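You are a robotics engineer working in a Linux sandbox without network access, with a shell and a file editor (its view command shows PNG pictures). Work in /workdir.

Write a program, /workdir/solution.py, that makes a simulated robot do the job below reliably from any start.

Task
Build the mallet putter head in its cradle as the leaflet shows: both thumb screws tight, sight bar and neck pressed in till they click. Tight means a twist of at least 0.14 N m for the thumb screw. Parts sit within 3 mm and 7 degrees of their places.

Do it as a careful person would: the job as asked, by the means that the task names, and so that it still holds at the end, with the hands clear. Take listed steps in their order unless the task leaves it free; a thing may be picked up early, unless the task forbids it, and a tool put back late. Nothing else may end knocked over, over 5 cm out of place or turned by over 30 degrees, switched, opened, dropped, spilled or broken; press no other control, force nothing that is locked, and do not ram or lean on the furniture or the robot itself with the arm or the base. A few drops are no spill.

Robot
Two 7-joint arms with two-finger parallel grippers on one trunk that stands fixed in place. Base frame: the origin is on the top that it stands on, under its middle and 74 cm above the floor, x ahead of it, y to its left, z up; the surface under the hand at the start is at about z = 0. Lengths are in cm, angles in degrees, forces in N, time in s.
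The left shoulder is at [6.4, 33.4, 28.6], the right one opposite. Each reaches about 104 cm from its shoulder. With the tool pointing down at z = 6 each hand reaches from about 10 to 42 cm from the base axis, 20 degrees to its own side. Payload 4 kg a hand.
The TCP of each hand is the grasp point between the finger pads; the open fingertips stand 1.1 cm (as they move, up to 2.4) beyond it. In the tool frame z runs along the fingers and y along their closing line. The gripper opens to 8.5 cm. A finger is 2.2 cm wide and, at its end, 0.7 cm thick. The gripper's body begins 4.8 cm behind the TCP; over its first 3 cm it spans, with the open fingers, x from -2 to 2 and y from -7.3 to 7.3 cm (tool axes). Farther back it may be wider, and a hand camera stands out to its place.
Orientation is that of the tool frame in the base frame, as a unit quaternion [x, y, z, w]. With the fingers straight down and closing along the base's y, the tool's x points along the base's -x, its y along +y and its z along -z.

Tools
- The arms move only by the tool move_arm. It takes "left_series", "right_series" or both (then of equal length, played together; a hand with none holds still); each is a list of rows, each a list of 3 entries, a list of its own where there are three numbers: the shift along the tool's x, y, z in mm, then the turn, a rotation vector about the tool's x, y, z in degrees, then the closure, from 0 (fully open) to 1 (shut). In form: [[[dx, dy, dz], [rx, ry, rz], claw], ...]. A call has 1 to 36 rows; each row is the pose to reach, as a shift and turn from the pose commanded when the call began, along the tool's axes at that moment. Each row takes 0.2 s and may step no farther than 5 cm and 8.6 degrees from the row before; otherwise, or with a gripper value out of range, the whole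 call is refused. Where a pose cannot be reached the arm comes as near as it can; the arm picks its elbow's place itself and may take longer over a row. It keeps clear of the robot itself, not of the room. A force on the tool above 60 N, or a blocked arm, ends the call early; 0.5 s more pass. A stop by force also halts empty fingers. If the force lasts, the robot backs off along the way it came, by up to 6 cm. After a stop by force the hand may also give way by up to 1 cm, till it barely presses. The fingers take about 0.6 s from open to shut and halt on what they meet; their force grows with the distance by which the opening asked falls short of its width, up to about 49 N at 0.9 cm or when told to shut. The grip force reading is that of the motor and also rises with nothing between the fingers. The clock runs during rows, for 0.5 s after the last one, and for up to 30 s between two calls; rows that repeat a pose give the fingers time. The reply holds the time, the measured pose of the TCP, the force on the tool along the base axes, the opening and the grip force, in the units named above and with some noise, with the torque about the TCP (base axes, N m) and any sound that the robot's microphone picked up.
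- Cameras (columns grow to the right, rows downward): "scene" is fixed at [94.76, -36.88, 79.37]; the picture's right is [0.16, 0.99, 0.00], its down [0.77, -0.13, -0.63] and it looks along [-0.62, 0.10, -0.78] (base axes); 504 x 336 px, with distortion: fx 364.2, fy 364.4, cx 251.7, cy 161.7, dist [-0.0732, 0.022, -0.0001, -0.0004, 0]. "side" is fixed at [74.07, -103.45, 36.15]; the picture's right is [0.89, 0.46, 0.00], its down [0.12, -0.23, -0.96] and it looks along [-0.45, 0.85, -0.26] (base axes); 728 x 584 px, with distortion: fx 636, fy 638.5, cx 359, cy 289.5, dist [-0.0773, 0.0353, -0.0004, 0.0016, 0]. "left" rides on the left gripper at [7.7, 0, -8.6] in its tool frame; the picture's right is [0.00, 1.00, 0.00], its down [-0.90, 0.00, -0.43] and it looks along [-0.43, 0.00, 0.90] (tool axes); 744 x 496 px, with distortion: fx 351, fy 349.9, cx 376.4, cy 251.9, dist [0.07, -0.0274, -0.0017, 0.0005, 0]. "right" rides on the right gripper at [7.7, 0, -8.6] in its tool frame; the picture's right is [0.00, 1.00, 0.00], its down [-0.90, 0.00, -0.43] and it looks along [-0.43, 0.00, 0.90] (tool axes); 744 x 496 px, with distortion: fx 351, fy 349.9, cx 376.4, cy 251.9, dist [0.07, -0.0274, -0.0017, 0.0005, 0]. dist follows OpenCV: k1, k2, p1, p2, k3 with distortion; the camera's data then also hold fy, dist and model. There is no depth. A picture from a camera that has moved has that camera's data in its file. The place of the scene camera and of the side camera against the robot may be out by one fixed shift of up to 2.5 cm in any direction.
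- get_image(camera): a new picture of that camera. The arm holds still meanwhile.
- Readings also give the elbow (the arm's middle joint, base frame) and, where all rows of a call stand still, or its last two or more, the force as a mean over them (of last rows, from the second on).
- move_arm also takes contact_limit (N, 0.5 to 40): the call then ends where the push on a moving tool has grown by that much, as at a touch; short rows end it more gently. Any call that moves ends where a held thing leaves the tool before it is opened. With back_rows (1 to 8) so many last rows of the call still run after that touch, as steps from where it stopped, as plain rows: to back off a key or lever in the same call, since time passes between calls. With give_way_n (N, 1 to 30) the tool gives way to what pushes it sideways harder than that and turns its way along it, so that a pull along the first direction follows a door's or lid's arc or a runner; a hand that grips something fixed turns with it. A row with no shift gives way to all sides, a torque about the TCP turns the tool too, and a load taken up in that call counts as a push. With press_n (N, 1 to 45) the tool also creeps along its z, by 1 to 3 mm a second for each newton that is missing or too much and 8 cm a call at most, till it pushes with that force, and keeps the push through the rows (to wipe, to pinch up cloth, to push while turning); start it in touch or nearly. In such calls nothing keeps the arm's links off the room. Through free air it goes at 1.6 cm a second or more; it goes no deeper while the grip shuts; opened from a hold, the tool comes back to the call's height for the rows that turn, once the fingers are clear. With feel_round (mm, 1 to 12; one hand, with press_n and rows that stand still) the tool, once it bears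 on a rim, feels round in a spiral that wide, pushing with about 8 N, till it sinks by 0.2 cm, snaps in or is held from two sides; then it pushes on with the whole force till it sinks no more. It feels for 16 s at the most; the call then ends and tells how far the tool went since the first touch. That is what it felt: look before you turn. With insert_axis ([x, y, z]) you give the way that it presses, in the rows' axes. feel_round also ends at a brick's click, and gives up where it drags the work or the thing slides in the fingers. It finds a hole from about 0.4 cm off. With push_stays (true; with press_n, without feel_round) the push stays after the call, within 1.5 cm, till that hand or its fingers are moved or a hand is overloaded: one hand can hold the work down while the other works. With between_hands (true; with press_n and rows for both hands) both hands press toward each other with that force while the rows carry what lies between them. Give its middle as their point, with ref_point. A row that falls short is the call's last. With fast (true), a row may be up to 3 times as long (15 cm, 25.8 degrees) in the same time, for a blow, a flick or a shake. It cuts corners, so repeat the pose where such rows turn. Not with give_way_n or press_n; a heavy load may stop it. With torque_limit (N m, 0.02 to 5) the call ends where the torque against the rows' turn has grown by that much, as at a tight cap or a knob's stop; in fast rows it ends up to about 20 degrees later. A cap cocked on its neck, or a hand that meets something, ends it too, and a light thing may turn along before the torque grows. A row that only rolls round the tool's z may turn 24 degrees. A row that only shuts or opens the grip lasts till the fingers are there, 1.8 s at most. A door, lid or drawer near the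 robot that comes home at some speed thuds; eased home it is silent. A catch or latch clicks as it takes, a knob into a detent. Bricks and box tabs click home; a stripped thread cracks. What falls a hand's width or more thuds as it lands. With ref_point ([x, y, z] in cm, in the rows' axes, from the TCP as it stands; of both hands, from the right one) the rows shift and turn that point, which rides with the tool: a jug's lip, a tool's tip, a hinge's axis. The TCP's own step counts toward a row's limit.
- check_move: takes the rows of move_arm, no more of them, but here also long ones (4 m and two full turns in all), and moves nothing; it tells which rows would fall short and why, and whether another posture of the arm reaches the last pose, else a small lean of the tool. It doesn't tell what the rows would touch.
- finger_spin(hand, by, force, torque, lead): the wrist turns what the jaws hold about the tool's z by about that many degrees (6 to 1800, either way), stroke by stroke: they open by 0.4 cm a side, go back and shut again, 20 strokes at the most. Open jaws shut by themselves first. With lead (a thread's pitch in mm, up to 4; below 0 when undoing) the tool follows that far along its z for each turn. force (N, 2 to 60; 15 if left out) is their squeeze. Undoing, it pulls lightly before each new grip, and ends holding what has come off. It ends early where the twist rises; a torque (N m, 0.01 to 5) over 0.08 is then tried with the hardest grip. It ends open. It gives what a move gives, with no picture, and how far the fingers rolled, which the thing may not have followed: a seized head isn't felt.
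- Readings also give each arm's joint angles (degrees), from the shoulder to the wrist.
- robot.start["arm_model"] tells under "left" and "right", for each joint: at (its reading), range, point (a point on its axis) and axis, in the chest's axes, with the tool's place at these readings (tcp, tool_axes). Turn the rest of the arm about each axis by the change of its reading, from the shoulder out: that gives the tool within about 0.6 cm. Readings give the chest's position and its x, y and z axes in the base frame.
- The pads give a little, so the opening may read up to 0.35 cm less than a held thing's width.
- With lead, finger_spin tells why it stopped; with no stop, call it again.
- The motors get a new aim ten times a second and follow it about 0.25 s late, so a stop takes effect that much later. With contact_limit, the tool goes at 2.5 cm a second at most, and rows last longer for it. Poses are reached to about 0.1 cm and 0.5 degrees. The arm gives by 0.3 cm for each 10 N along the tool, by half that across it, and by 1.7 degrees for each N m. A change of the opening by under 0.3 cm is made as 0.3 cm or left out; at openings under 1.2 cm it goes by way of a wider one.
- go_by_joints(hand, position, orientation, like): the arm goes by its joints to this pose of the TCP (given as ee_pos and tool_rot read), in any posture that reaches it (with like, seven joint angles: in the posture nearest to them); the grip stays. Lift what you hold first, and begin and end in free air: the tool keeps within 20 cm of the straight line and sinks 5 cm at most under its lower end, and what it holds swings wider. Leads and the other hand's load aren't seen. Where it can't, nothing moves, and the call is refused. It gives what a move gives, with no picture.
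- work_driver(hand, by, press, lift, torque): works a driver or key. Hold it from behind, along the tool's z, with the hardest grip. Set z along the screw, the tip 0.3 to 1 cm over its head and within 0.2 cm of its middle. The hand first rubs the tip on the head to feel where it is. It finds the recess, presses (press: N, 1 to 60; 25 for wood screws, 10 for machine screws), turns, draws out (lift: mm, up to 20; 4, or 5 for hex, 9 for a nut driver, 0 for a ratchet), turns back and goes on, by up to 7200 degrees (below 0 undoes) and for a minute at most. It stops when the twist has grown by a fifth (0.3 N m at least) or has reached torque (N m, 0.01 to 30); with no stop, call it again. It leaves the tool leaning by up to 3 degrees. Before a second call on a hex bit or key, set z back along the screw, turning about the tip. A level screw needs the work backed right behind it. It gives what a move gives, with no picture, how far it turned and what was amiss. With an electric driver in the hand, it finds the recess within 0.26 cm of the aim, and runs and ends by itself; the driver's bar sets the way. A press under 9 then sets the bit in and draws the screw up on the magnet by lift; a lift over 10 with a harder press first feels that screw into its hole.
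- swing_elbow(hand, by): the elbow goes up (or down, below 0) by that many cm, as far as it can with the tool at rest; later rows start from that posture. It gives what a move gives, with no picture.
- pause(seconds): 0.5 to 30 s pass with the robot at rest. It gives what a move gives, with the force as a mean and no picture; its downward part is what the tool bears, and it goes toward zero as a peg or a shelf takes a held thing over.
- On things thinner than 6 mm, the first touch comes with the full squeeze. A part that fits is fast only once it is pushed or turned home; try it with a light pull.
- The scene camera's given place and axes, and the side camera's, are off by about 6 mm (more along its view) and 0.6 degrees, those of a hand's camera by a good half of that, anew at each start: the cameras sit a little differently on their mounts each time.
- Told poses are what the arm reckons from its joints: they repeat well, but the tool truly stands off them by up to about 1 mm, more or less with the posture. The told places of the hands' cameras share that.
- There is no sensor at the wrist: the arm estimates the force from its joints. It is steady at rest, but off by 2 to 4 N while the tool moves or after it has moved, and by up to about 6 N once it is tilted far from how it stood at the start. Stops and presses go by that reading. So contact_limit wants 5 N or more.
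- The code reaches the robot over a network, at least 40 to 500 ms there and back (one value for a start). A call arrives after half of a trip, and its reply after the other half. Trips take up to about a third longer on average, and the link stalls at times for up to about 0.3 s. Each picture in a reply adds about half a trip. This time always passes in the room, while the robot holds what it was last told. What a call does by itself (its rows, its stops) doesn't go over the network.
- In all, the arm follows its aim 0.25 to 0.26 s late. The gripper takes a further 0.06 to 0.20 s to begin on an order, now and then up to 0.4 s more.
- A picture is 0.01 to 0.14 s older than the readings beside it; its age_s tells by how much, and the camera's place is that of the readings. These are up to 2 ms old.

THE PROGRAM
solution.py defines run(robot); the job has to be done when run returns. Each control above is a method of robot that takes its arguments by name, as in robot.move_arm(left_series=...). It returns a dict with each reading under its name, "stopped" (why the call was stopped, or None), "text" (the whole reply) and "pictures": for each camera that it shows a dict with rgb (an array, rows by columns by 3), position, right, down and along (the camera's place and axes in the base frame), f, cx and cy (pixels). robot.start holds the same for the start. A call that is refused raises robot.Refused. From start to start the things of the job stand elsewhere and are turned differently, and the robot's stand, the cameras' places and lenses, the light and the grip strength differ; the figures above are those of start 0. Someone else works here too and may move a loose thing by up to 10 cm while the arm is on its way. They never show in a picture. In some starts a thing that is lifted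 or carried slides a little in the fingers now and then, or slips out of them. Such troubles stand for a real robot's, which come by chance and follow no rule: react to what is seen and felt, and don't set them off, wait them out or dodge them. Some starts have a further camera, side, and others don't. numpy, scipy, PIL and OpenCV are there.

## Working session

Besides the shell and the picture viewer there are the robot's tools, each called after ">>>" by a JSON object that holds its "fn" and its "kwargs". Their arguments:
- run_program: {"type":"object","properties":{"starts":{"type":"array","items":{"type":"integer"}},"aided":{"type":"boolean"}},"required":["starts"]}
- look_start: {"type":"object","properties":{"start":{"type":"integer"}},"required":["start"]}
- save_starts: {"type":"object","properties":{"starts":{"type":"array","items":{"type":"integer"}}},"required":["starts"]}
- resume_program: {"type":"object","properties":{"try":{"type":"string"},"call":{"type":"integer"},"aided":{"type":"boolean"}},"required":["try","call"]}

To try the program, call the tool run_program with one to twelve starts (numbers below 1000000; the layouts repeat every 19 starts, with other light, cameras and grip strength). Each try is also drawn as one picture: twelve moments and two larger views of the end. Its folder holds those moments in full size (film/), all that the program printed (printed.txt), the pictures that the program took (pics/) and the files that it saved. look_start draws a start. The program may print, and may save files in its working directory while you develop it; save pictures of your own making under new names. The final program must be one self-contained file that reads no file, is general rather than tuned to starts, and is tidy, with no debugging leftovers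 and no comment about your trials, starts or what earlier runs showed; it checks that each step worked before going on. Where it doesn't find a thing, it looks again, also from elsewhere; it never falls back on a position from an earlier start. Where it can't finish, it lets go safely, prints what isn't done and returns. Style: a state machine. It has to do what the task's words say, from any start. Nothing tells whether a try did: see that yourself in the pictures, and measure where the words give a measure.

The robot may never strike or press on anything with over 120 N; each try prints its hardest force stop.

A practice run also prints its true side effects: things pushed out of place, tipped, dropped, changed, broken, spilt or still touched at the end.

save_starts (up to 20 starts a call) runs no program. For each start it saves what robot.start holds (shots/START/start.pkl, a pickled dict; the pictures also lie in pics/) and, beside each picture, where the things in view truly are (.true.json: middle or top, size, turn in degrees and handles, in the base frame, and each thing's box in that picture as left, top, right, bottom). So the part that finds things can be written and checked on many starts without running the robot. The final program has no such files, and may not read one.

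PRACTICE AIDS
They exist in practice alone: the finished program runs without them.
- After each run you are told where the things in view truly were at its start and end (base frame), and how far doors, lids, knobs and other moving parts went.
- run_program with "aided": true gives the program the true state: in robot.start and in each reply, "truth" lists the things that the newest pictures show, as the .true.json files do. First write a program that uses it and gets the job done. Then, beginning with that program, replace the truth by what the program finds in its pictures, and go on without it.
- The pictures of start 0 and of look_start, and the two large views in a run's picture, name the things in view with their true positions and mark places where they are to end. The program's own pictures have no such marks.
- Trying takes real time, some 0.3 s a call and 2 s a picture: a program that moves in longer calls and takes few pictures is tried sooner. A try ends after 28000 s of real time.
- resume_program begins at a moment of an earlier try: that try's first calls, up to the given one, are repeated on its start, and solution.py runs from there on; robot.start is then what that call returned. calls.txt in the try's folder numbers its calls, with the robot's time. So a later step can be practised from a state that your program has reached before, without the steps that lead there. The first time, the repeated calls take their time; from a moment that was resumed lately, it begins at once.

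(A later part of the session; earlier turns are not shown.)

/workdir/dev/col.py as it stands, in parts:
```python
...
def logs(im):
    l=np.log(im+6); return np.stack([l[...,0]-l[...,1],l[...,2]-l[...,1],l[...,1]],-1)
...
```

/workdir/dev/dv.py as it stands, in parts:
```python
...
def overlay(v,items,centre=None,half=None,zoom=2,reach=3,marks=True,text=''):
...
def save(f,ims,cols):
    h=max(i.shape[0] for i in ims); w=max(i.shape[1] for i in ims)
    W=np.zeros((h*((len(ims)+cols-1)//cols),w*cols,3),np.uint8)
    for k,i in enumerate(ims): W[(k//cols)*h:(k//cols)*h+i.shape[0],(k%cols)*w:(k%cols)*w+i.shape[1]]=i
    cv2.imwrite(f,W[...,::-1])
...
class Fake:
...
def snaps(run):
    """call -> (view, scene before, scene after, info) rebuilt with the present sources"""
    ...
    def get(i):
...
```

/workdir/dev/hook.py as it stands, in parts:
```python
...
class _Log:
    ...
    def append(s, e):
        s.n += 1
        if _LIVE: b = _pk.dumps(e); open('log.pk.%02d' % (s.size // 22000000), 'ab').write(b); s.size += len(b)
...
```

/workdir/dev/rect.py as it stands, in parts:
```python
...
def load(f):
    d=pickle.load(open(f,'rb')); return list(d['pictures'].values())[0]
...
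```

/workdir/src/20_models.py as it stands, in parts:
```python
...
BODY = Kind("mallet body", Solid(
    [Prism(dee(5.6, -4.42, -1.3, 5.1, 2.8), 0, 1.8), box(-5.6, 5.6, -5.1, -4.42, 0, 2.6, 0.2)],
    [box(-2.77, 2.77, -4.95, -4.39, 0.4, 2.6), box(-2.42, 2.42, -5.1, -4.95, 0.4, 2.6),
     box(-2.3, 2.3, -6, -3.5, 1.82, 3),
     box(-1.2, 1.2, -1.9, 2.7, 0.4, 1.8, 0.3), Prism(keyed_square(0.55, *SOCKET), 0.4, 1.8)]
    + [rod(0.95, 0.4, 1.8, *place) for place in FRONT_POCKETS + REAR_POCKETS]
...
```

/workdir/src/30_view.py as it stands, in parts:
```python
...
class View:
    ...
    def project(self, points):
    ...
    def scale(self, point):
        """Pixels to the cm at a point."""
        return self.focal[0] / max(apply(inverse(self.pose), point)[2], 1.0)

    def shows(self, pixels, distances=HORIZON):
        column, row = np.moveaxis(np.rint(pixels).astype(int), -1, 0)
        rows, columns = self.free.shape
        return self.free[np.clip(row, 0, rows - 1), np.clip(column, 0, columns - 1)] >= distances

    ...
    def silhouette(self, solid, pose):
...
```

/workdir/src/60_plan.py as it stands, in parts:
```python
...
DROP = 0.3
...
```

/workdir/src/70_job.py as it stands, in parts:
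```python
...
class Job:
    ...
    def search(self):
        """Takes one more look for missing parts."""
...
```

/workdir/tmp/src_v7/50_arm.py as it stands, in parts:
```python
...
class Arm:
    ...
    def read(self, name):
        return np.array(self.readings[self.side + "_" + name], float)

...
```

>>> {"fn": "run_program", "kwargs": {"starts": [95,96,97,98,99,100,101,102], "aided": true}}

```text
start 95: the program ran to its end; ended at 819 s after 432 calls; force stops 0; side effects: none; picture: runs/022_start95/film.png
truly, at the start (base frame, cm): mallet body middle [18.6, -18.5, 1.3], turned 90.0 degrees; face insert middle [48.1, -28.7, 1.3], turned -45.0 degrees; brass weight middle [34.7, -22.2, 1.9], turned 34.0 degrees; brass weight middle [29.2, -23.5, 2.7], turned 97.0 degrees; red weight middle [67.2, -38.6, 1.1], turned 92.0 degrees; red weight middle [38.9, -12.2, 1.1], turned -117.0 degrees; crown plate middle [25.8, 9.2, 1.2], turned 137.0 degrees; thumb screw middle [34.8, -31.6, 1.0], turned -32.0 degrees; thumb screw middle [31.7, -37.8, 1.0], turned -50.0 degrees; sight bar middle [34.7, -52.6, 0.5], turned 68.0 degrees; putter neck middle [23.3, -38.2, 1.1], turned 163.0 degrees; leaflet middle [61.2, -6.2, 13.3], turned -32.0 degrees; parts block middle [48.9, -35.1, 0.7], turned -45.0 degrees; crown rest middle [22.0, 5.0, 0.5], turned -59.0 degrees
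truly, at the end (base frame, cm): mallet body middle [35.7, -20.9, 2.1], turned -45.0 degrees; face insert middle [37.3, -20.5, 3.7], turned -79.0 degrees; brass weight middle [31.9, -5.0, 1.1], turned 29.0 degrees; brass weight middle [29.2, -23.5, 2.7], turned 97.0 degrees; red weight middle [67.2, -38.6, 1.1], turned 92.0 degrees; red weight middle [38.9, -12.2, 1.1], turned -117.0 degrees; crown plate middle [25.8, 9.2, 1.2], turned 137.0 degrees; thumb screw middle [34.8, -31.6, 1.0], turned -32.0 degrees; thumb screw middle [31.7, -37.8, 1.0], turned -50.0 degrees; sight bar middle [34.7, -52.6, 0.5], turned 68.0 degrees; putter neck middle [23.3, -38.2, 1.1], turned 163.0 degrees; ferrules carton middle [33.2, 40.3, 2.8], turned -48.0 degrees; crown rest middle [22.0, 5.0, 0.5], turned -59.0 degrees; lead tape carton middle [21.9, 50.2, 2.8], turned -41.0 degrees
20 setbacks: the face insert slipped out of the fingers | the face insert is not where it was seen | the face insert is not where it was seen | the face insert is not where it was seen | the face insert is not where it was seen | the face insert is not where it was seen 
 Not done: face insert into its slot.
calls 432 peak MB 329

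start 96: the program ran to its end; ended at 737 s after 393 calls; force stops 0; side effects: none; picture: runs/022_start96/film.png
truly, at the start (base frame, cm): mallet body middle [30.7, 15.5, 1.3], turned -97.0 degrees; face insert middle [29.6, -20.6, 1.3], turned -91.0 degrees; brass weight middle [13.2, -15.0, 1.1], turned -172.0 degrees; brass weight middle [26.7, -8.8, 1.7], turned 14.0 degrees; red weight middle [35.2, -21.2, 1.1], turned -132.0 degrees; red weight middle [20.5, -10.6, 2.7], turned 93.0 degrees; crown plate middle [37.8, 38.7, 0.4], turned -127.0 degrees; thumb screw middle [13.9, 8.8, 1.0], turned -89.0 degrees; thumb screw middle [37.0, -8.7, 1.0], turned 134.0 degrees; sight bar middle [32.5, -42.3, 0.5], turned -169.0 degrees; putter neck middle [6.8, -14.9, 1.1], turned -21.0 degrees; leaflet middle [52.8, 2.4, 13.3], turned -82.0 degrees; crown rest middle [27.9, 29.5, 0.5], turned -90.0 degrees; parts block middle [25.5, -25.6, 0.7], turned -91.0 degrees; masking tape middle [65.0, -48.0, 1.3], turned -90.0 degrees; ferrules carton middle [67.0, 40.0, 2.8], turned -93.0 degrees
truly, at the end (base frame, cm): mallet body middle [25.5, -5.0, 2.1], turned -90.0 degrees; face insert middle [21.2, -4.3, 3.4], turned -100.0 degrees; brass weight middle [13.2, -15.0, 1.1], turned -172.0 degrees; brass weight middle [11.8, -7.9, 0.9], turned -89.0 degrees; red weight middle [35.2, -21.2, 1.1], turned -132.0 degrees; red weight middle [39.4, -15.2, 1.1], turned 95.0 degrees; crown plate middle [37.8, 38.7, 0.4], turned -127.0 degrees; thumb screw middle [13.9, 8.8, 1.0], turned -89.0 degrees; thumb screw middle [37.0, -8.7, 1.0], turned 134.0 degrees; sight bar middle [32.5, -42.3, 0.5], turned -169.0 degrees; putter neck middle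 [6.8, -14.9, 1.1], turned -21.0 degrees; parts block middle [25.5, -25.6, 0.7], turned -91.0 degrees
19 setbacks: the face insert slipped out of the fingers | the face insert slipped out of the fingers | the face insert is not in its seat | the face insert does not lie as it did | the face insert is not where it was seen | the face insert is not where it was seen 
 Not done: face insert into its slot.
calls 393 peak MB 331

start 97: the program ran to its end; ended at 641 s after 325 calls; force stops 0; side effects: none; picture: runs/022_start97/film.png
truly, at the start (base frame, cm): mallet body middle [14.5, -12.7, 1.3], turned -121.0 degrees; face insert middle [32.4, -42.1, 1.3], turned -87.0 degrees; brass weight middle [27.8, -10.2, 1.1], turned 24.0 degrees; brass weight middle [18.7, -43.5, 1.1], turned 75.0 degrees; red weight middle [36.7, -30.0, 1.1], turned 86.0 degrees; red weight middle [18.6, -25.7, 1.1], turned -71.0 degrees; crown plate middle [34.1, 24.1, 1.0], turned 151.0 degrees; thumb screw middle [36.6, -33.9, 1.0], turned -1.0 degrees; thumb screw middle [38.5, -9.8, 1.0], turned 149.0 degrees; sight bar middle [26.7, -25.2, 2.1], turned 11.0 degrees; putter neck middle [40.0, -21.3, 1.1], turned 139.0 degrees; leaflet middle [56.4, -22.6, 13.3], turned -95.0 degrees; crown rest middle [32.9, 14.5, 0.5], turned -90.0 degrees; parts block middle [28.6, -47.2, 0.7], turned -87.0 degrees; masking tape middle [70.0, -63.0, 1.3], turned -90.0 degrees; ferrules carton middle [72.0, 25.0, 2.8], turned -93.0 degrees
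truly, at the end (base frame, cm): mallet body middle [30.5, -20.0, 2.1], turned -90.0 degrees; face insert middle [26.1, -20.1, 3.4], turned -83.0 degrees; brass weight middle [27.8, -10.2, 1.1], turned 24.0 degrees; brass weight middle [18.7, -43.5, 1.1], turned 75.0 degrees; red weight middle [36.7, -30.0, 1.1], turned 86.0 degrees; red weight middle [18.6, -25.7, 1.1], turned -71.0 degrees; crown plate middle [34.1, 24.1, 1.0], turned 151.0 degrees; thumb screw middle [36.6, -33.9, 1.0], turned -1.0 degrees; thumb screw middle [38.5, -9.8, 1.0], turned 149.0 degrees; sight bar middle [32.8, -2.7, 0.5], turned 0.0 degrees; putter neck middle [40.0, -21.3, 1.1], turned 139.0 degrees; parts block middle [28.5, -47.2, 0.7], turned -87.0 degrees; leaflet middle [56.4, -22.6, 13.3], turned -95.0 degrees
20 setbacks: the face insert slipped out of the fingers | it stands 1.6 cm too high | the face insert is not in its seat | the face insert is not where it was seen | the face insert is not where it was seen | the face insert is not where it was seen 
 Not done: face insert into its slot.
calls 325 peak MB 336

start 98: the program ran to its end; ended at 548 s after 285 calls; force stops 0; side effects: none; picture: runs/022_start98/film.png
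truly, at the start (base frame, cm): mallet body middle [21.9, 2.7, 1.3], turned 111.0 degrees; face insert middle [38.1, -32.8, 1.3], turned -101.0 degrees; brass weight middle [25.0, -12.3, 2.7], turned -99.0 degrees; brass weight middle [38.7, -18.0, 1.1], turned -29.0 degrees; red weight middle [16.0, -38.0, 1.1], turned -138.0 degrees; red weight middle [19.4, -8.5, 1.1], turned -117.0 degrees; crown plate middle [39.2, 38.4, 0.4], turned 0.0 degrees; thumb screw middle [39.6, -6.8, 1.0], turned -51.0 degrees; thumb screw middle [32.7, -18.7, 0.8], turned -5.0 degrees; sight bar middle [27.0, -18.7, 1.4], turned -115.0 degrees; putter neck middle [9.3, -15.2, 1.1], turned -46.0 degrees; parts block middle [33.2, -36.9, 0.7], turned -101.0 degrees; leaflet middle [56.4, -20.7, 13.3], turned -90.0 degrees; crown rest middle [32.9, 24.5, 0.5], turned -90.0 degrees; masking tape middle [70.0, -53.0, 1.3], turned -90.0 degrees; mug middle [58.0, -73.0, 4.8], turned -50.0 degrees
truly, at the end (base frame, cm): mallet body middle [30.5, -10.1, 2.1], turned -90.0 degrees; face insert middle [32.5, -11.3, 2.8], turned -119.0 degrees; brass weight middle [34.6, 4.7, 1.1], turned -99.0 degrees; brass weight middle [38.7, -18.0, 1.1], turned -29.0 degrees; red weight middle [16.0, -38.0, 1.1], turned -138.0 degrees; red weight middle [19.4, -8.5, 1.1], turned -117.0 degrees; crown plate middle [39.2, 38.4, 0.4], turned 0.0 degrees; thumb screw middle [39.6, -6.8, 1.0], turned -51.0 degrees; thumb screw middle [32.7, -18.7, 0.8], turned -5.0 degrees; sight bar middle [27.0, -18.7, 1.4], turned -115.0 degrees; putter neck middle [9.3, -15.2, 1.1], turned -46.0 degrees; parts block middle [33.2, -36.9, 0.7], turned -101.0 degrees
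20 setbacks: the face insert slipped out of the fingers | the face insert is not where it was seen | the face insert is not where it was seen | the face insert is not where it was seen | the face insert is not where it was seen | the face insert is not where it was seen 
 Not done: face insert into its slot.
calls 285 peak MB 321

start 99: the program ran to its end; ended at 498 s after 318 calls; force stops 0; side effects: none; picture: runs/022_start99/film.png
truly, at the start (base frame, cm): mallet body middle [13.7, -17.8, 1.3], turned -96.0 degrees; face insert middle [54.1, -32.4, 1.3], turned -54.0 degrees; brass weight middle [25.0, -5.7, 1.1], turned 156.0 degrees; brass weight middle [65.8, -35.8, 1.1], turned 149.0 degrees; red weight middle [51.4, -53.4, 1.1], turned -162.0 degrees; red weight middle [40.1, -40.1, 1.1], turned -14.0 degrees; crown plate middle [14.6, 14.5, 1.1], turned 99.0 degrees; thumb screw middle [31.6, -9.1, 1.0], turned 106.0 degrees; thumb screw middle [28.8, -25.9, 1.0], turned -66.0 degrees; sight bar middle [33.8, -37.7, 0.5], turned -31.0 degrees; putter neck middle [21.2, -29.4, 1.1], turned 25.0 degrees; leaflet middle [51.8, -2.8, 13.3], turned -49.0 degrees; parts block middle [53.9, -38.8, 0.7], turned -54.0 degrees
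truly, at the end (base frame, cm): mallet body middle [35.7, -20.9, 2.1], turned -45.0 degrees; face insert middle [33.2, -20.7, 3.7], turned -74.0 degrees; brass weight middle [25.0, -5.7, 1.1], turned 156.0 degrees; brass weight middle [65.8, -35.8, 1.1], turned 149.0 degrees; red weight middle [51.4, -53.4, 1.1], turned -162.0 degrees; red weight middle [40.1, -40.1, 1.1], turned -14.0 degrees; crown plate middle [14.6, 14.5, 1.1], turned 99.0 degrees; thumb screw middle [31.6, -9.1, 1.0], turned 106.0 degrees; thumb screw middle [28.8, -25.9, 1.0], turned -66.0 degrees; sight bar middle [33.8, -37.7, 0.5], turned -31.0 degrees; putter neck middle [21.2, -29.4, 1.1], turned 25.0 degrees; ferrules carton middle [33.2, 40.3, 2.8], turned -48.0 degrees; leaflet middle [51.8, -2.8, 13.3], turned -49.0 degrees; crown rest middle [13.0, 5.2, 0.5], turned -45.0 degrees; parts block middle [53.9, -38.7, 0.7], turned -54.0 degrees; lead tape carton middle [21.9, 50.2, 2.8], turned -41.0 degrees
19 setbacks: the face insert slipped out of the fingers | the face insert is not in its seat | the face insert is not where it was seen | the face insert is not where it was seen | the face insert is not where it was seen | no grip found for the face insert 
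 Not done: face insert into its slot.
calls 318 peak MB 331

start 100: the program ran to its end; ended at 365 s after 200 calls; force stops 0; side effects: none; picture: runs/022_start100/film.png
truly, at the start (base frame, cm): mallet body middle [17.1, -4.3, 1.3], turned 57.0 degrees; face insert middle [46.0, -26.6, 1.3], turned -39.0 degrees; brass weight middle [53.6, -21.4, 1.1], turned 22.0 degrees; brass weight middle [55.6, -26.5, 1.1], turned -95.0 degrees; red weight middle [44.2, -46.6, 1.1], turned 21.0 degrees; red weight middle [42.6, -14.6, 1.1], turned 121.0 degrees; crown plate middle [0.4, 19.1, 1.2], turned 0.0 degrees; thumb screw middle [30.0, -1.7, 1.0], turned 70.0 degrees; thumb screw middle [39.7, -22.3, 1.0], turned 130.0 degrees; sight bar middle [29.3, -38.3, 0.5], turned -157.0 degrees; putter neck middle [53.1, -33.6, 4.3], turned -39.0 degrees; leaflet middle [41.5, 6.4, 13.3], turned -43.0 degrees; parts block middle [47.4, -32.9, 0.7], turned -39.0 degrees; crown rest middle [6.5, 16.4, 0.5], turned -83.0 degrees
truly, at the end (base frame, cm): mallet body middle [28.7, -13.7, 2.1], turned -45.0 degrees; face insert middle [25.4, -15.5, 3.2], turned -48.0 degrees; brass weight middle [53.6, -21.4, 1.1], turned 22.0 degrees; brass weight middle [55.6, -26.5, 1.1], turned -95.0 degrees; red weight middle [44.2, -46.6, 1.1], turned 21.0 degrees; red weight middle [42.6, -14.6, 1.1], turned 121.0 degrees; crown plate middle [0.4, 19.1, 1.2], turned 0.0 degrees; thumb screw middle [30.0, -1.7, 1.0], turned 70.0 degrees; thumb screw middle [39.7, -22.3, 1.0], turned 130.0 degrees; sight bar middle [29.3, -38.3, 0.5], turned -157.0 degrees; putter neck middle [53.1, -33.6, 4.3], turned -39.0 degrees; leaflet middle [41.5, 6.4, 13.3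], turned -43.0 degrees; parts block middle [47.4, -32.9, 0.7], turned -39.0 degrees; ferrules carton middle [26.2, 47.4, 2.8], turned -48.0 degrees; crown rest middle [6.5, 16.4, 0.5], turned -83.0 degrees
20 setbacks: the face insert slipped out of the fingers | the face insert is not in its seat | the face insert is not where it was seen | the face insert is not where it was seen | the face insert is not where it was seen | the face insert is not where it was seen 
 Not done: face insert into its slot.
calls 200 peak MB 320

start 101: the program ran to its end; ended at 488 s after 331 calls; force stops 0; side effects: bench mug tipped; bench mug was pushed out of place; picture: runs/022_start101/film.png
truly, at the start (base frame, cm): mallet body middle [27.5, 10.0, 1.3], turned -168.0 degrees; face insert middle [38.3, -31.2, 1.3], turned -97.0 degrees; brass weight middle [29.3, -8.2, 1.9], turned 24.0 degrees; brass weight middle [20.3, -25.0, 1.1], turned 6.0 degrees; red weight middle [17.1, -40.2, 1.1], turned 177.0 degrees; red weight middle [42.2, -12.5, 1.1], turned 53.0 degrees; crown plate middle [23.6, 38.1, 0.4], turned -27.0 degrees; thumb screw middle [25.6, -22.3, 1.0], turned -10.0 degrees; thumb screw middle [39.6, -1.5, 1.0], turned 166.0 degrees; sight bar middle [21.3, -7.3, 0.5], turned -169.0 degrees; putter neck middle [20.8, -18.3, 1.1], turned -25.0 degrees; leaflet middle [57.6, -2.6, 13.3], turned -98.0 degrees; parts block middle [33.7, -35.7, 0.7], turned -97.0 degrees; crown rest middle [32.9, 24.5, 0.5], turned -90.0 degrees
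truly, at the end (base frame, cm): mallet body middle [30.5, -10.0, 2.1], turned -90.0 degrees; face insert middle [26.6, -9.8, 3.7], turned -96.0 degrees; brass weight middle [18.5, 1.8, 1.1], turned 22.0 degrees; brass weight middle [20.3, -25.0, 1.1], turned 6.0 degrees; red weight middle [17.1, -40.2, 1.1], turned 177.0 degrees; red weight middle [42.2, -12.5, 1.1], turned 53.0 degrees; crown plate middle [23.6, 38.1, 0.4], turned -27.0 degrees; thumb screw middle [25.6, -22.3, 1.0], turned -10.0 degrees; thumb screw middle [39.6, -1.5, 1.0], turned 166.0 degrees; sight bar middle [21.3, -7.3, 0.5], turned -169.0 degrees; putter neck middle [20.8, -18.3, 1.1], turned -25.0 degrees; parts block middle [33.6, -35.6, 0.7], turned -97.0 degrees; crown rest middle [32.9, 24.5, 0.5], turned -90.0 degrees
20 setbacks: the face insert slipped out of the fingers | the face insert is not in its seat | the face insert is not where it was seen | the face insert is not where it was seen | the face insert is not where it was seen | the face insert is not where it was seen 
 Not done: face insert into its slot.
calls 331 peak MB 330

start 102: the program ran to its end; ended at 492 s after 333 calls; force stops 0; side effects: none; picture: runs/022_start102/film.png
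truly, at the start (base frame, cm): mallet body middle [12.8, -16.7, 1.3], turned -54.0 degrees; face insert middle [35.1, -50.9, 1.3], turned -91.0 degrees; brass weight middle [24.9, -31.5, 2.7], turned -99.0 degrees; brass weight middle [25.3, -27.7, 2.7], turned 99.0 degrees; red weight middle [41.2, -52.1, 1.1], turned 48.0 degrees; red weight middle [30.6, -27.7, 1.9], turned 47.0 degrees; crown plate middle [32.3, 8.2, 1.1], turned 148.0 degrees; thumb screw middle [13.5, -34.5, 1.0], turned 96.0 degrees; thumb screw middle [19.9, -34.6, 1.0], turned 76.0 degrees; sight bar middle [17.8, -50.6, 0.5], turned 141.0 degrees; putter neck middle [39.1, -38.2, 1.1], turned 121.0 degrees; leaflet middle [58.2, -21.1, 13.3], turned -78.0 degrees; parts block middle [31.0, -55.8, 0.7], turned -91.0 degrees; ferrules carton middle [72.0, 15.0, 2.8], turned -93.0 degrees; crown rest middle [27.6, 0.9, 0.5], turned -107.0 degrees
truly, at the end (base frame, cm): mallet body middle [30.5, -30.0, 2.1], turned -90.0 degrees; face insert middle [26.6, -30.7, 3.7], turned -85.0 degrees; brass weight middle [40.7, -17.5, 1.1], turned -102.0 degrees; brass weight middle [36.2, -15.9, 0.9], turned 172.0 degrees; red weight middle [41.2, -52.1, 1.1], turned 48.0 degrees; red weight middle [37.7, -8.8, 1.1], turned 49.0 degrees; crown plate middle [32.3, 8.2, 1.1], turned 148.0 degrees; thumb screw middle [13.5, -34.5, 1.0], turned 96.0 degrees; thumb screw middle [19.9, -34.6, 1.0], turned 76.0 degrees; sight bar middle [17.8, -50.6, 0.5], turned 141.0 degrees; putter neck middle [39.1, -38.2, 1.1], turned 121.0 degrees; parts block middle [31.0, -55.8, 0.7], turned -91.0 degrees
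18 setbacks: the brass weight slipped out of the fingers | the face insert slipped out of the fingers | the face insert is not in its seat | the face insert is not where it was seen | the face insert is not where it was seen | the face insert is not where it was seen 
 Not done: face insert into its slot.
calls 333 peak MB 330
```

```bash
cd /workdir; export OMP_NUM_THREADS=1 OPENBLAS_NUM_THREADS=1; (python3 dev/snap.py 022_start95 022_start96 022_start97 022_start98 > tmp/o1.txt 2>&1 & python3 dev/snap.py 022_start99 022_start100 022_start101 022_start102 > tmp/o2.txt 2>&1; wait) & sleep 570; cat tmp/o1.txt tmp/o2.txt | tail -8
```

```text
022_start95 83 views; replayed to 432 of 433
022_start96 66 views; replayed to 393 of 394
022_start97 59 views; replayed to 325 of 326
022_start98 50 views; replayed to 285 of 286
022_start99 62 views; replayed to 318 of 319
022_start100 40 views; replayed to 200 of 201
022_start101 65 views; replayed to 331 of 332
022_start102 57 views; replayed to 333 of 334
```

```bash
cd /workdir; awk '/STRESS DROP/{f=1} f' runs/022_start101/trace.txt | grep -E "face insert \[|STOP|PICK|DRAG|heard|seat=|REFUSED" | cut -c1-170 | head -40
```

```text
    face insert [25.00 -9.52 2.80|y80.5 t95.1] 0.80/0.58 s17 
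    face insert [-7.25 -10.61 0.82|y91.0 t18.2] 0.63/0.41 s17 LOOSE
    face insert [7.38 -43.16 -0.00|y128.8 t0.0] 0.55/0.47 s18 
    face insert [-6.88 -54.91 0.19|y91.7 t38.6] 0.43/0.43 s18 LOOSE
    face insert [-6.99 -24.50 0.38|y84.9 t77.7] 0.49/0.47 s17 LOOSE
    face insert [1.30 -47.83 0.82|y90.5 t18.7] 0.72/0.50 s18 LOOSE
    face insert [30.42 -33.83 1.40|y8.4 t0.0] 0.52/0.52 s18 
    face insert [38.23 -31.41 0.16|y-97.1 t0.0] 0.55/0.70 s18 
    face insert [16.10 -1.46 0.24|y91.0 t90.0] 0.44/0.44 s18 
    face insert [29.69 -20.28 -0.00|y95.9 t0.0] 0.54/0.58 s17 
    face insert [58.18 -67.22 -0.00|y20.5 t0.0] 0.63/0.50 s18 
    face insert [53.28 -71.72 -0.00|y84.5 t0.0] 0.43/0.47 s18 
    face insert [56.18 -66.78 -0.00|y50.9 t0.0] 0.63/0.46 s18 
    face insert [52.05 -69.75 -0.00|y23.1 t0.0] 0.62/0.54 s18 
    face insert [60.84 -68.15 -0.00|y93.4 t0.0] 0.63/0.49 s18 
    face insert [53.97 -71.93 -0.00|y63.6 t0.0] 0.64/0.76 s18 
    face insert [56.35 -58.73 0.26|y-17.6 t18.1] 0.61/0.46 s18 LOOSE
    face insert [24.99 -9.37 2.88|y82.6 t95.6] 0.75/0.49 s18 
```

```bash
cd /workdir; export OMP_NUM_THREADS=1 OPENBLAS_NUM_THREADS=1; cat > tmp/t2.py <<'E'
import sys; sys.path.insert(0,'/workdir/dev')
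from dv import *
ims=[]
for n in range(95,103):
    run='022_start%d'%n; S,get=snaps(run); k=0
    L=open(f'runs/{run}/trace.txt').read().split('STRESS DROP')[-1]; import re
    first=int(re.search(r'#(\d+) pic',L).group(1))
    for c in S:
        if c<first or k>=2: continue
        v,sc,_=get(c); u=[u for u in v.truth or [] if u['name']=='face insert']
        if u and v.shows(v.project(np.array(u[0]['centre'],float))) and v.scale(np.array(u[0]['centre'],float))>11:
            k+=1; ims.append(overlay(v,[],u[0]['centre'],75,1.7,text='t%d'%u[0]['tilt']))
save('tmp/x.png',ims,6)
E
python3 tmp/t2.py
```

```text
(no output)
```

View /workdir/tmp/x.png

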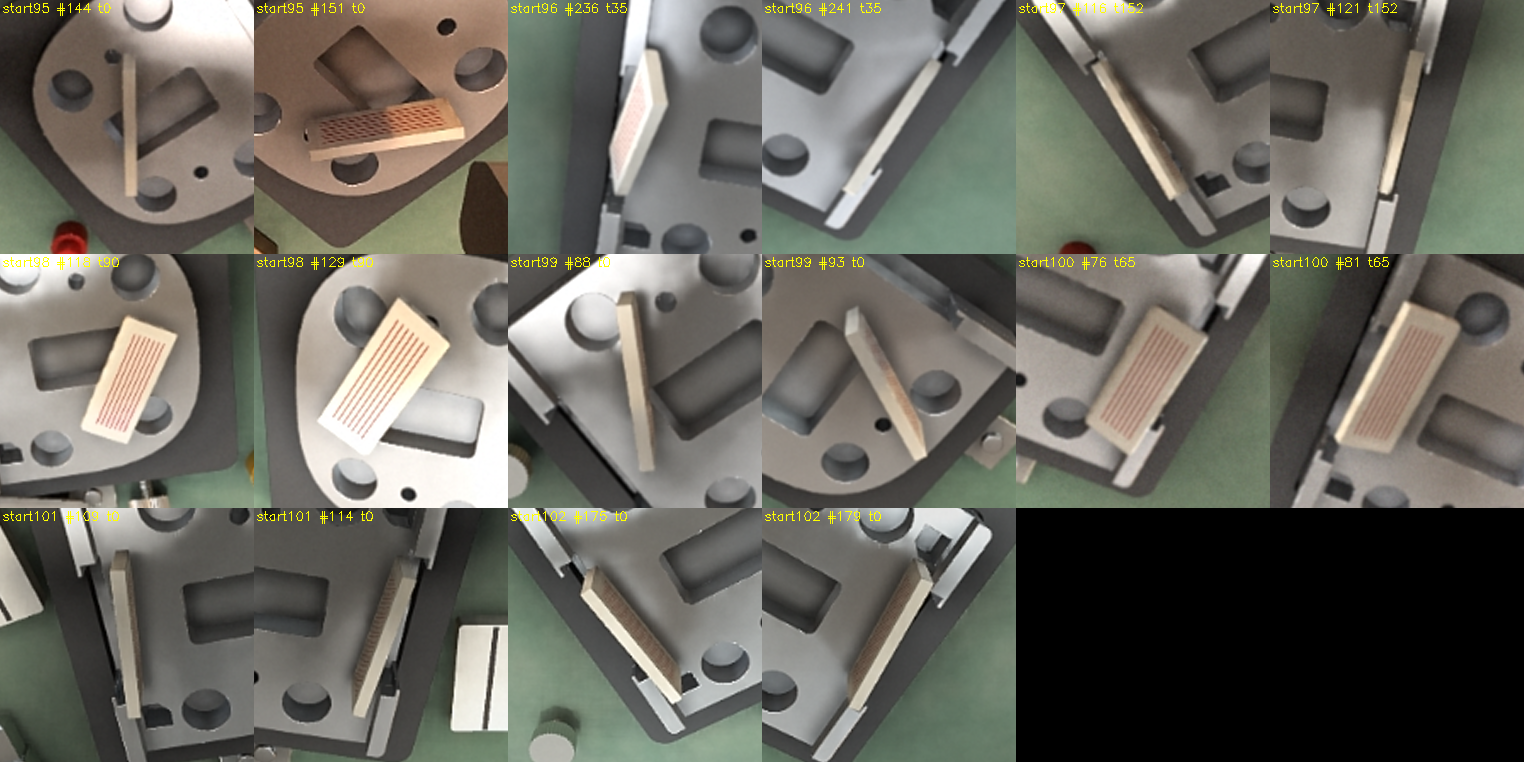

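```bash
cd /workdir; export OMP_NUM_THREADS=1 OPENBLAS_NUM_THREADS=1; cat > tmp/t2.py <<'E'
import sys,re; sys.path.insert(0,'/workdir/dev')
from dv import *
ims=[]
for run in ['022_start%d'%n for n in range(95,103)]+['021_start89']:
    S,get=snaps(run); k=0
    L=open(f'runs/{run}/trace.txt').read().split('STRESS DROP')[-1]
    first=int(re.search(r'#(\d+) pic',L).group(1))
    for c in S:
        if c<first or k>=2: continue
        v,sc,_=get(c); u=[u for u in v.truth or [] if u['name']=='face insert']
        if u and v.shows(v.project(np.array(u[0]['centre'],float))) and v.scale(np.array(u[0]['centre'],float))>11:
            k+=1; B=sc.first(BODY); logs=np.log(cv2.GaussianBlur(v.image,(0,0),1.0)+6)
            w=(logs[...,0]+logs[...,1])/2-logs[...,2]; m=v.silhouette(B.solid,B.pose)>0
            w=w-np.median(w[m]); v.rgb=cv2.applyColorMap(np.clip(128+w*500,0,255).astype(np.uint8),cv2.COLORMAP_JET)[...,::-1].copy(); v.rgb[~m]//=3
            ims.append(overlay(v,[],B.centre,115,1.0))
save('tmp/x.png',ims,6)
E
python3 tmp/t2.py
```

```text
(no output)
```

View /workdir/tmp/x.png

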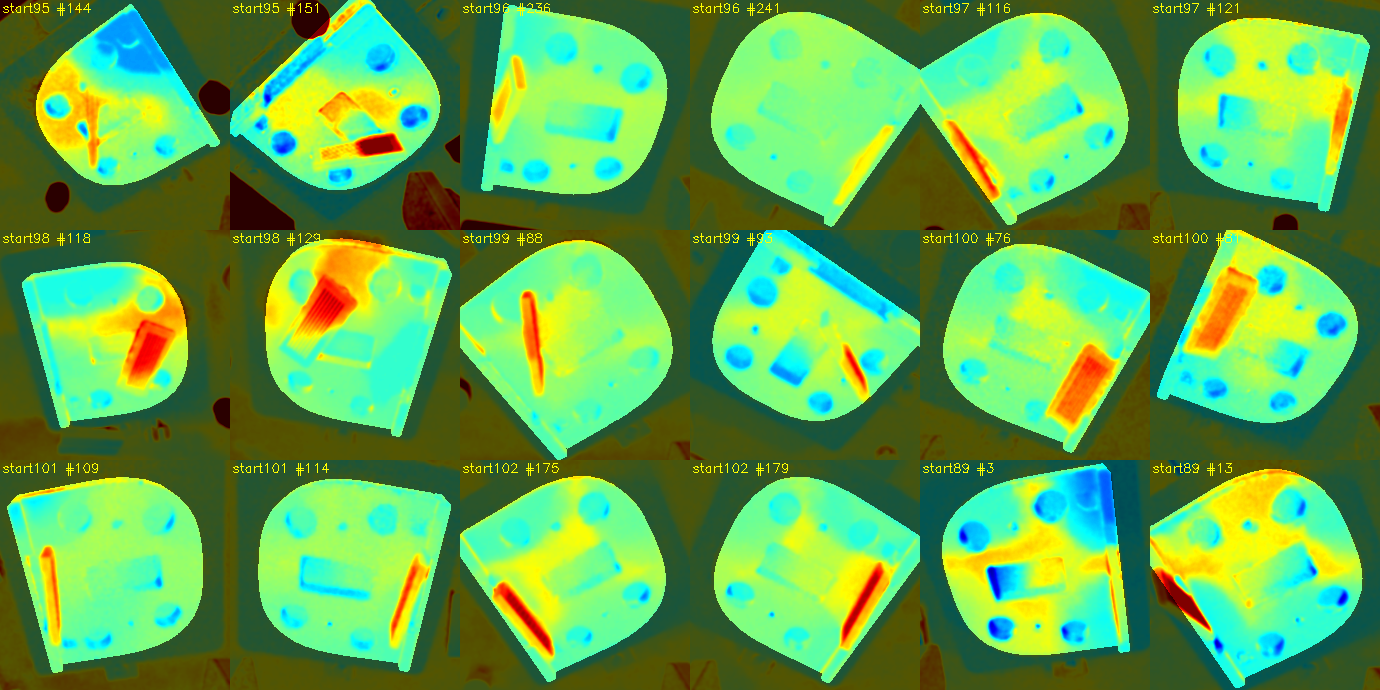

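```bash
cd /workdir; export OMP_NUM_THREADS=1 OPENBLAS_NUM_THREADS=1; python3 - <<'E'
import json,glob,numpy as np,collections
f=glob.glob('shots/3/pics/*scene*.true.json')[0]; d=json.load(open(f)); print(str(d)[:300])
E
grep -h "mug" -o runs/*/pics/*.true.json 2>/dev/null | wc -l; ls shots/3/pics
```

```text
{'time_s': 0.0, 'things': [{'name': 'mallet body', 'centre': [21.9, 2.7, 1.3], 'size': [11.2, 10.2, 2.6], 'yaw': 111.0, 'tilt': 0, 'foot_top_z': [0.0, 2.6], 'box': [215, 144, 253, 180]}, {'name': 'face insert', 'centre': [38.1, -32.8, 1.3], 'size': [5.4, 0.5, 2.2], 'yaw': -101.0, 'tilt': 0, 'foot_to
0
000_left.json
000_left.png
000_left.true.json
000_right.json
000_right.png
000_right.true.json
000_scene.json
000_scene.png
000_scene.true.json
000_side.json
000_side.png
000_side.true.json
```

```bash
cd /workdir; export OMP_NUM_THREADS=1 OPENBLAS_NUM_THREADS=1; python3 - <<'E'
import json,glob,numpy as np
C={0:(35.7,-20.9,-45),1:(25.5,-5,-90),2:(30.5,-20,-90),3:(30.5,-10,-90),4:(35.7,-20.9,-45),5:(28.7,-13.7,-45),6:(30.5,-10,-90),7:(30.5,-30,-90)}
parts=('body','insert','weight','plate','screw','bar','neck')
for s in range(19):
    T={}
    for f in glob.glob(f'shots/{s}/pics/*.true.json'):
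        for t in json.load(open(f))['things']:
            if 'centre' in t: T[t['name'],tuple(t['centre'])]=t
    P=np.array([k[1][:2] for k in T if k[0].endswith(parts)])
    o=[(k[0][:9],k[1][:2],t['size'][2],round(float(np.linalg.norm(P-k[1][:2],axis=1).min()))) for k,t in T.items() if not k[0].endswith(parts+('leaflet','block','rest','cradle'))]
    print(s,'far %.0f'%np.linalg.norm(P-C[s][:2],axis=1).max() if s in C else '',' '.join('%s[%.0f,%.0f]h%.0f d%d'%(n,*p,h,d) for n,p,h,d in o))
E
```

```text
0 far 36 
1 far 45 ferrules [67,40]h6 d29
2 far 44 ferrules [72,25]h6 d38 masking t[70,-63]h2 d43
3 far 49 masking t[70,-53]h2 d38 mug[58,-73]h10 d45
4 far 41 
5 far 43 masking t[87,-16]h2 d33
6 far 49 masking t[70,-53]h2 d38
7 far 38 
8  masking t[70,-53]h2 d37 mug[58,-73]h10 d48
9  
10  mug[58,-73]h10 d34 masking t[70,-53]h2 d31 shaft shi[72,-70]h6 d41
11  
12  
13  masking t[70,-53]h2 d37
14  masking t[70,-53]h2 d33 mug[58,-73]h10 d40
15  
16  
17  mug[58,-73]h10 d35 masking t[70,-53]h2 d31
18  masking t[65,-58]h2 d34 mug[53,-78]h10 d41 shaft shi[67,-75]h6 d47
```

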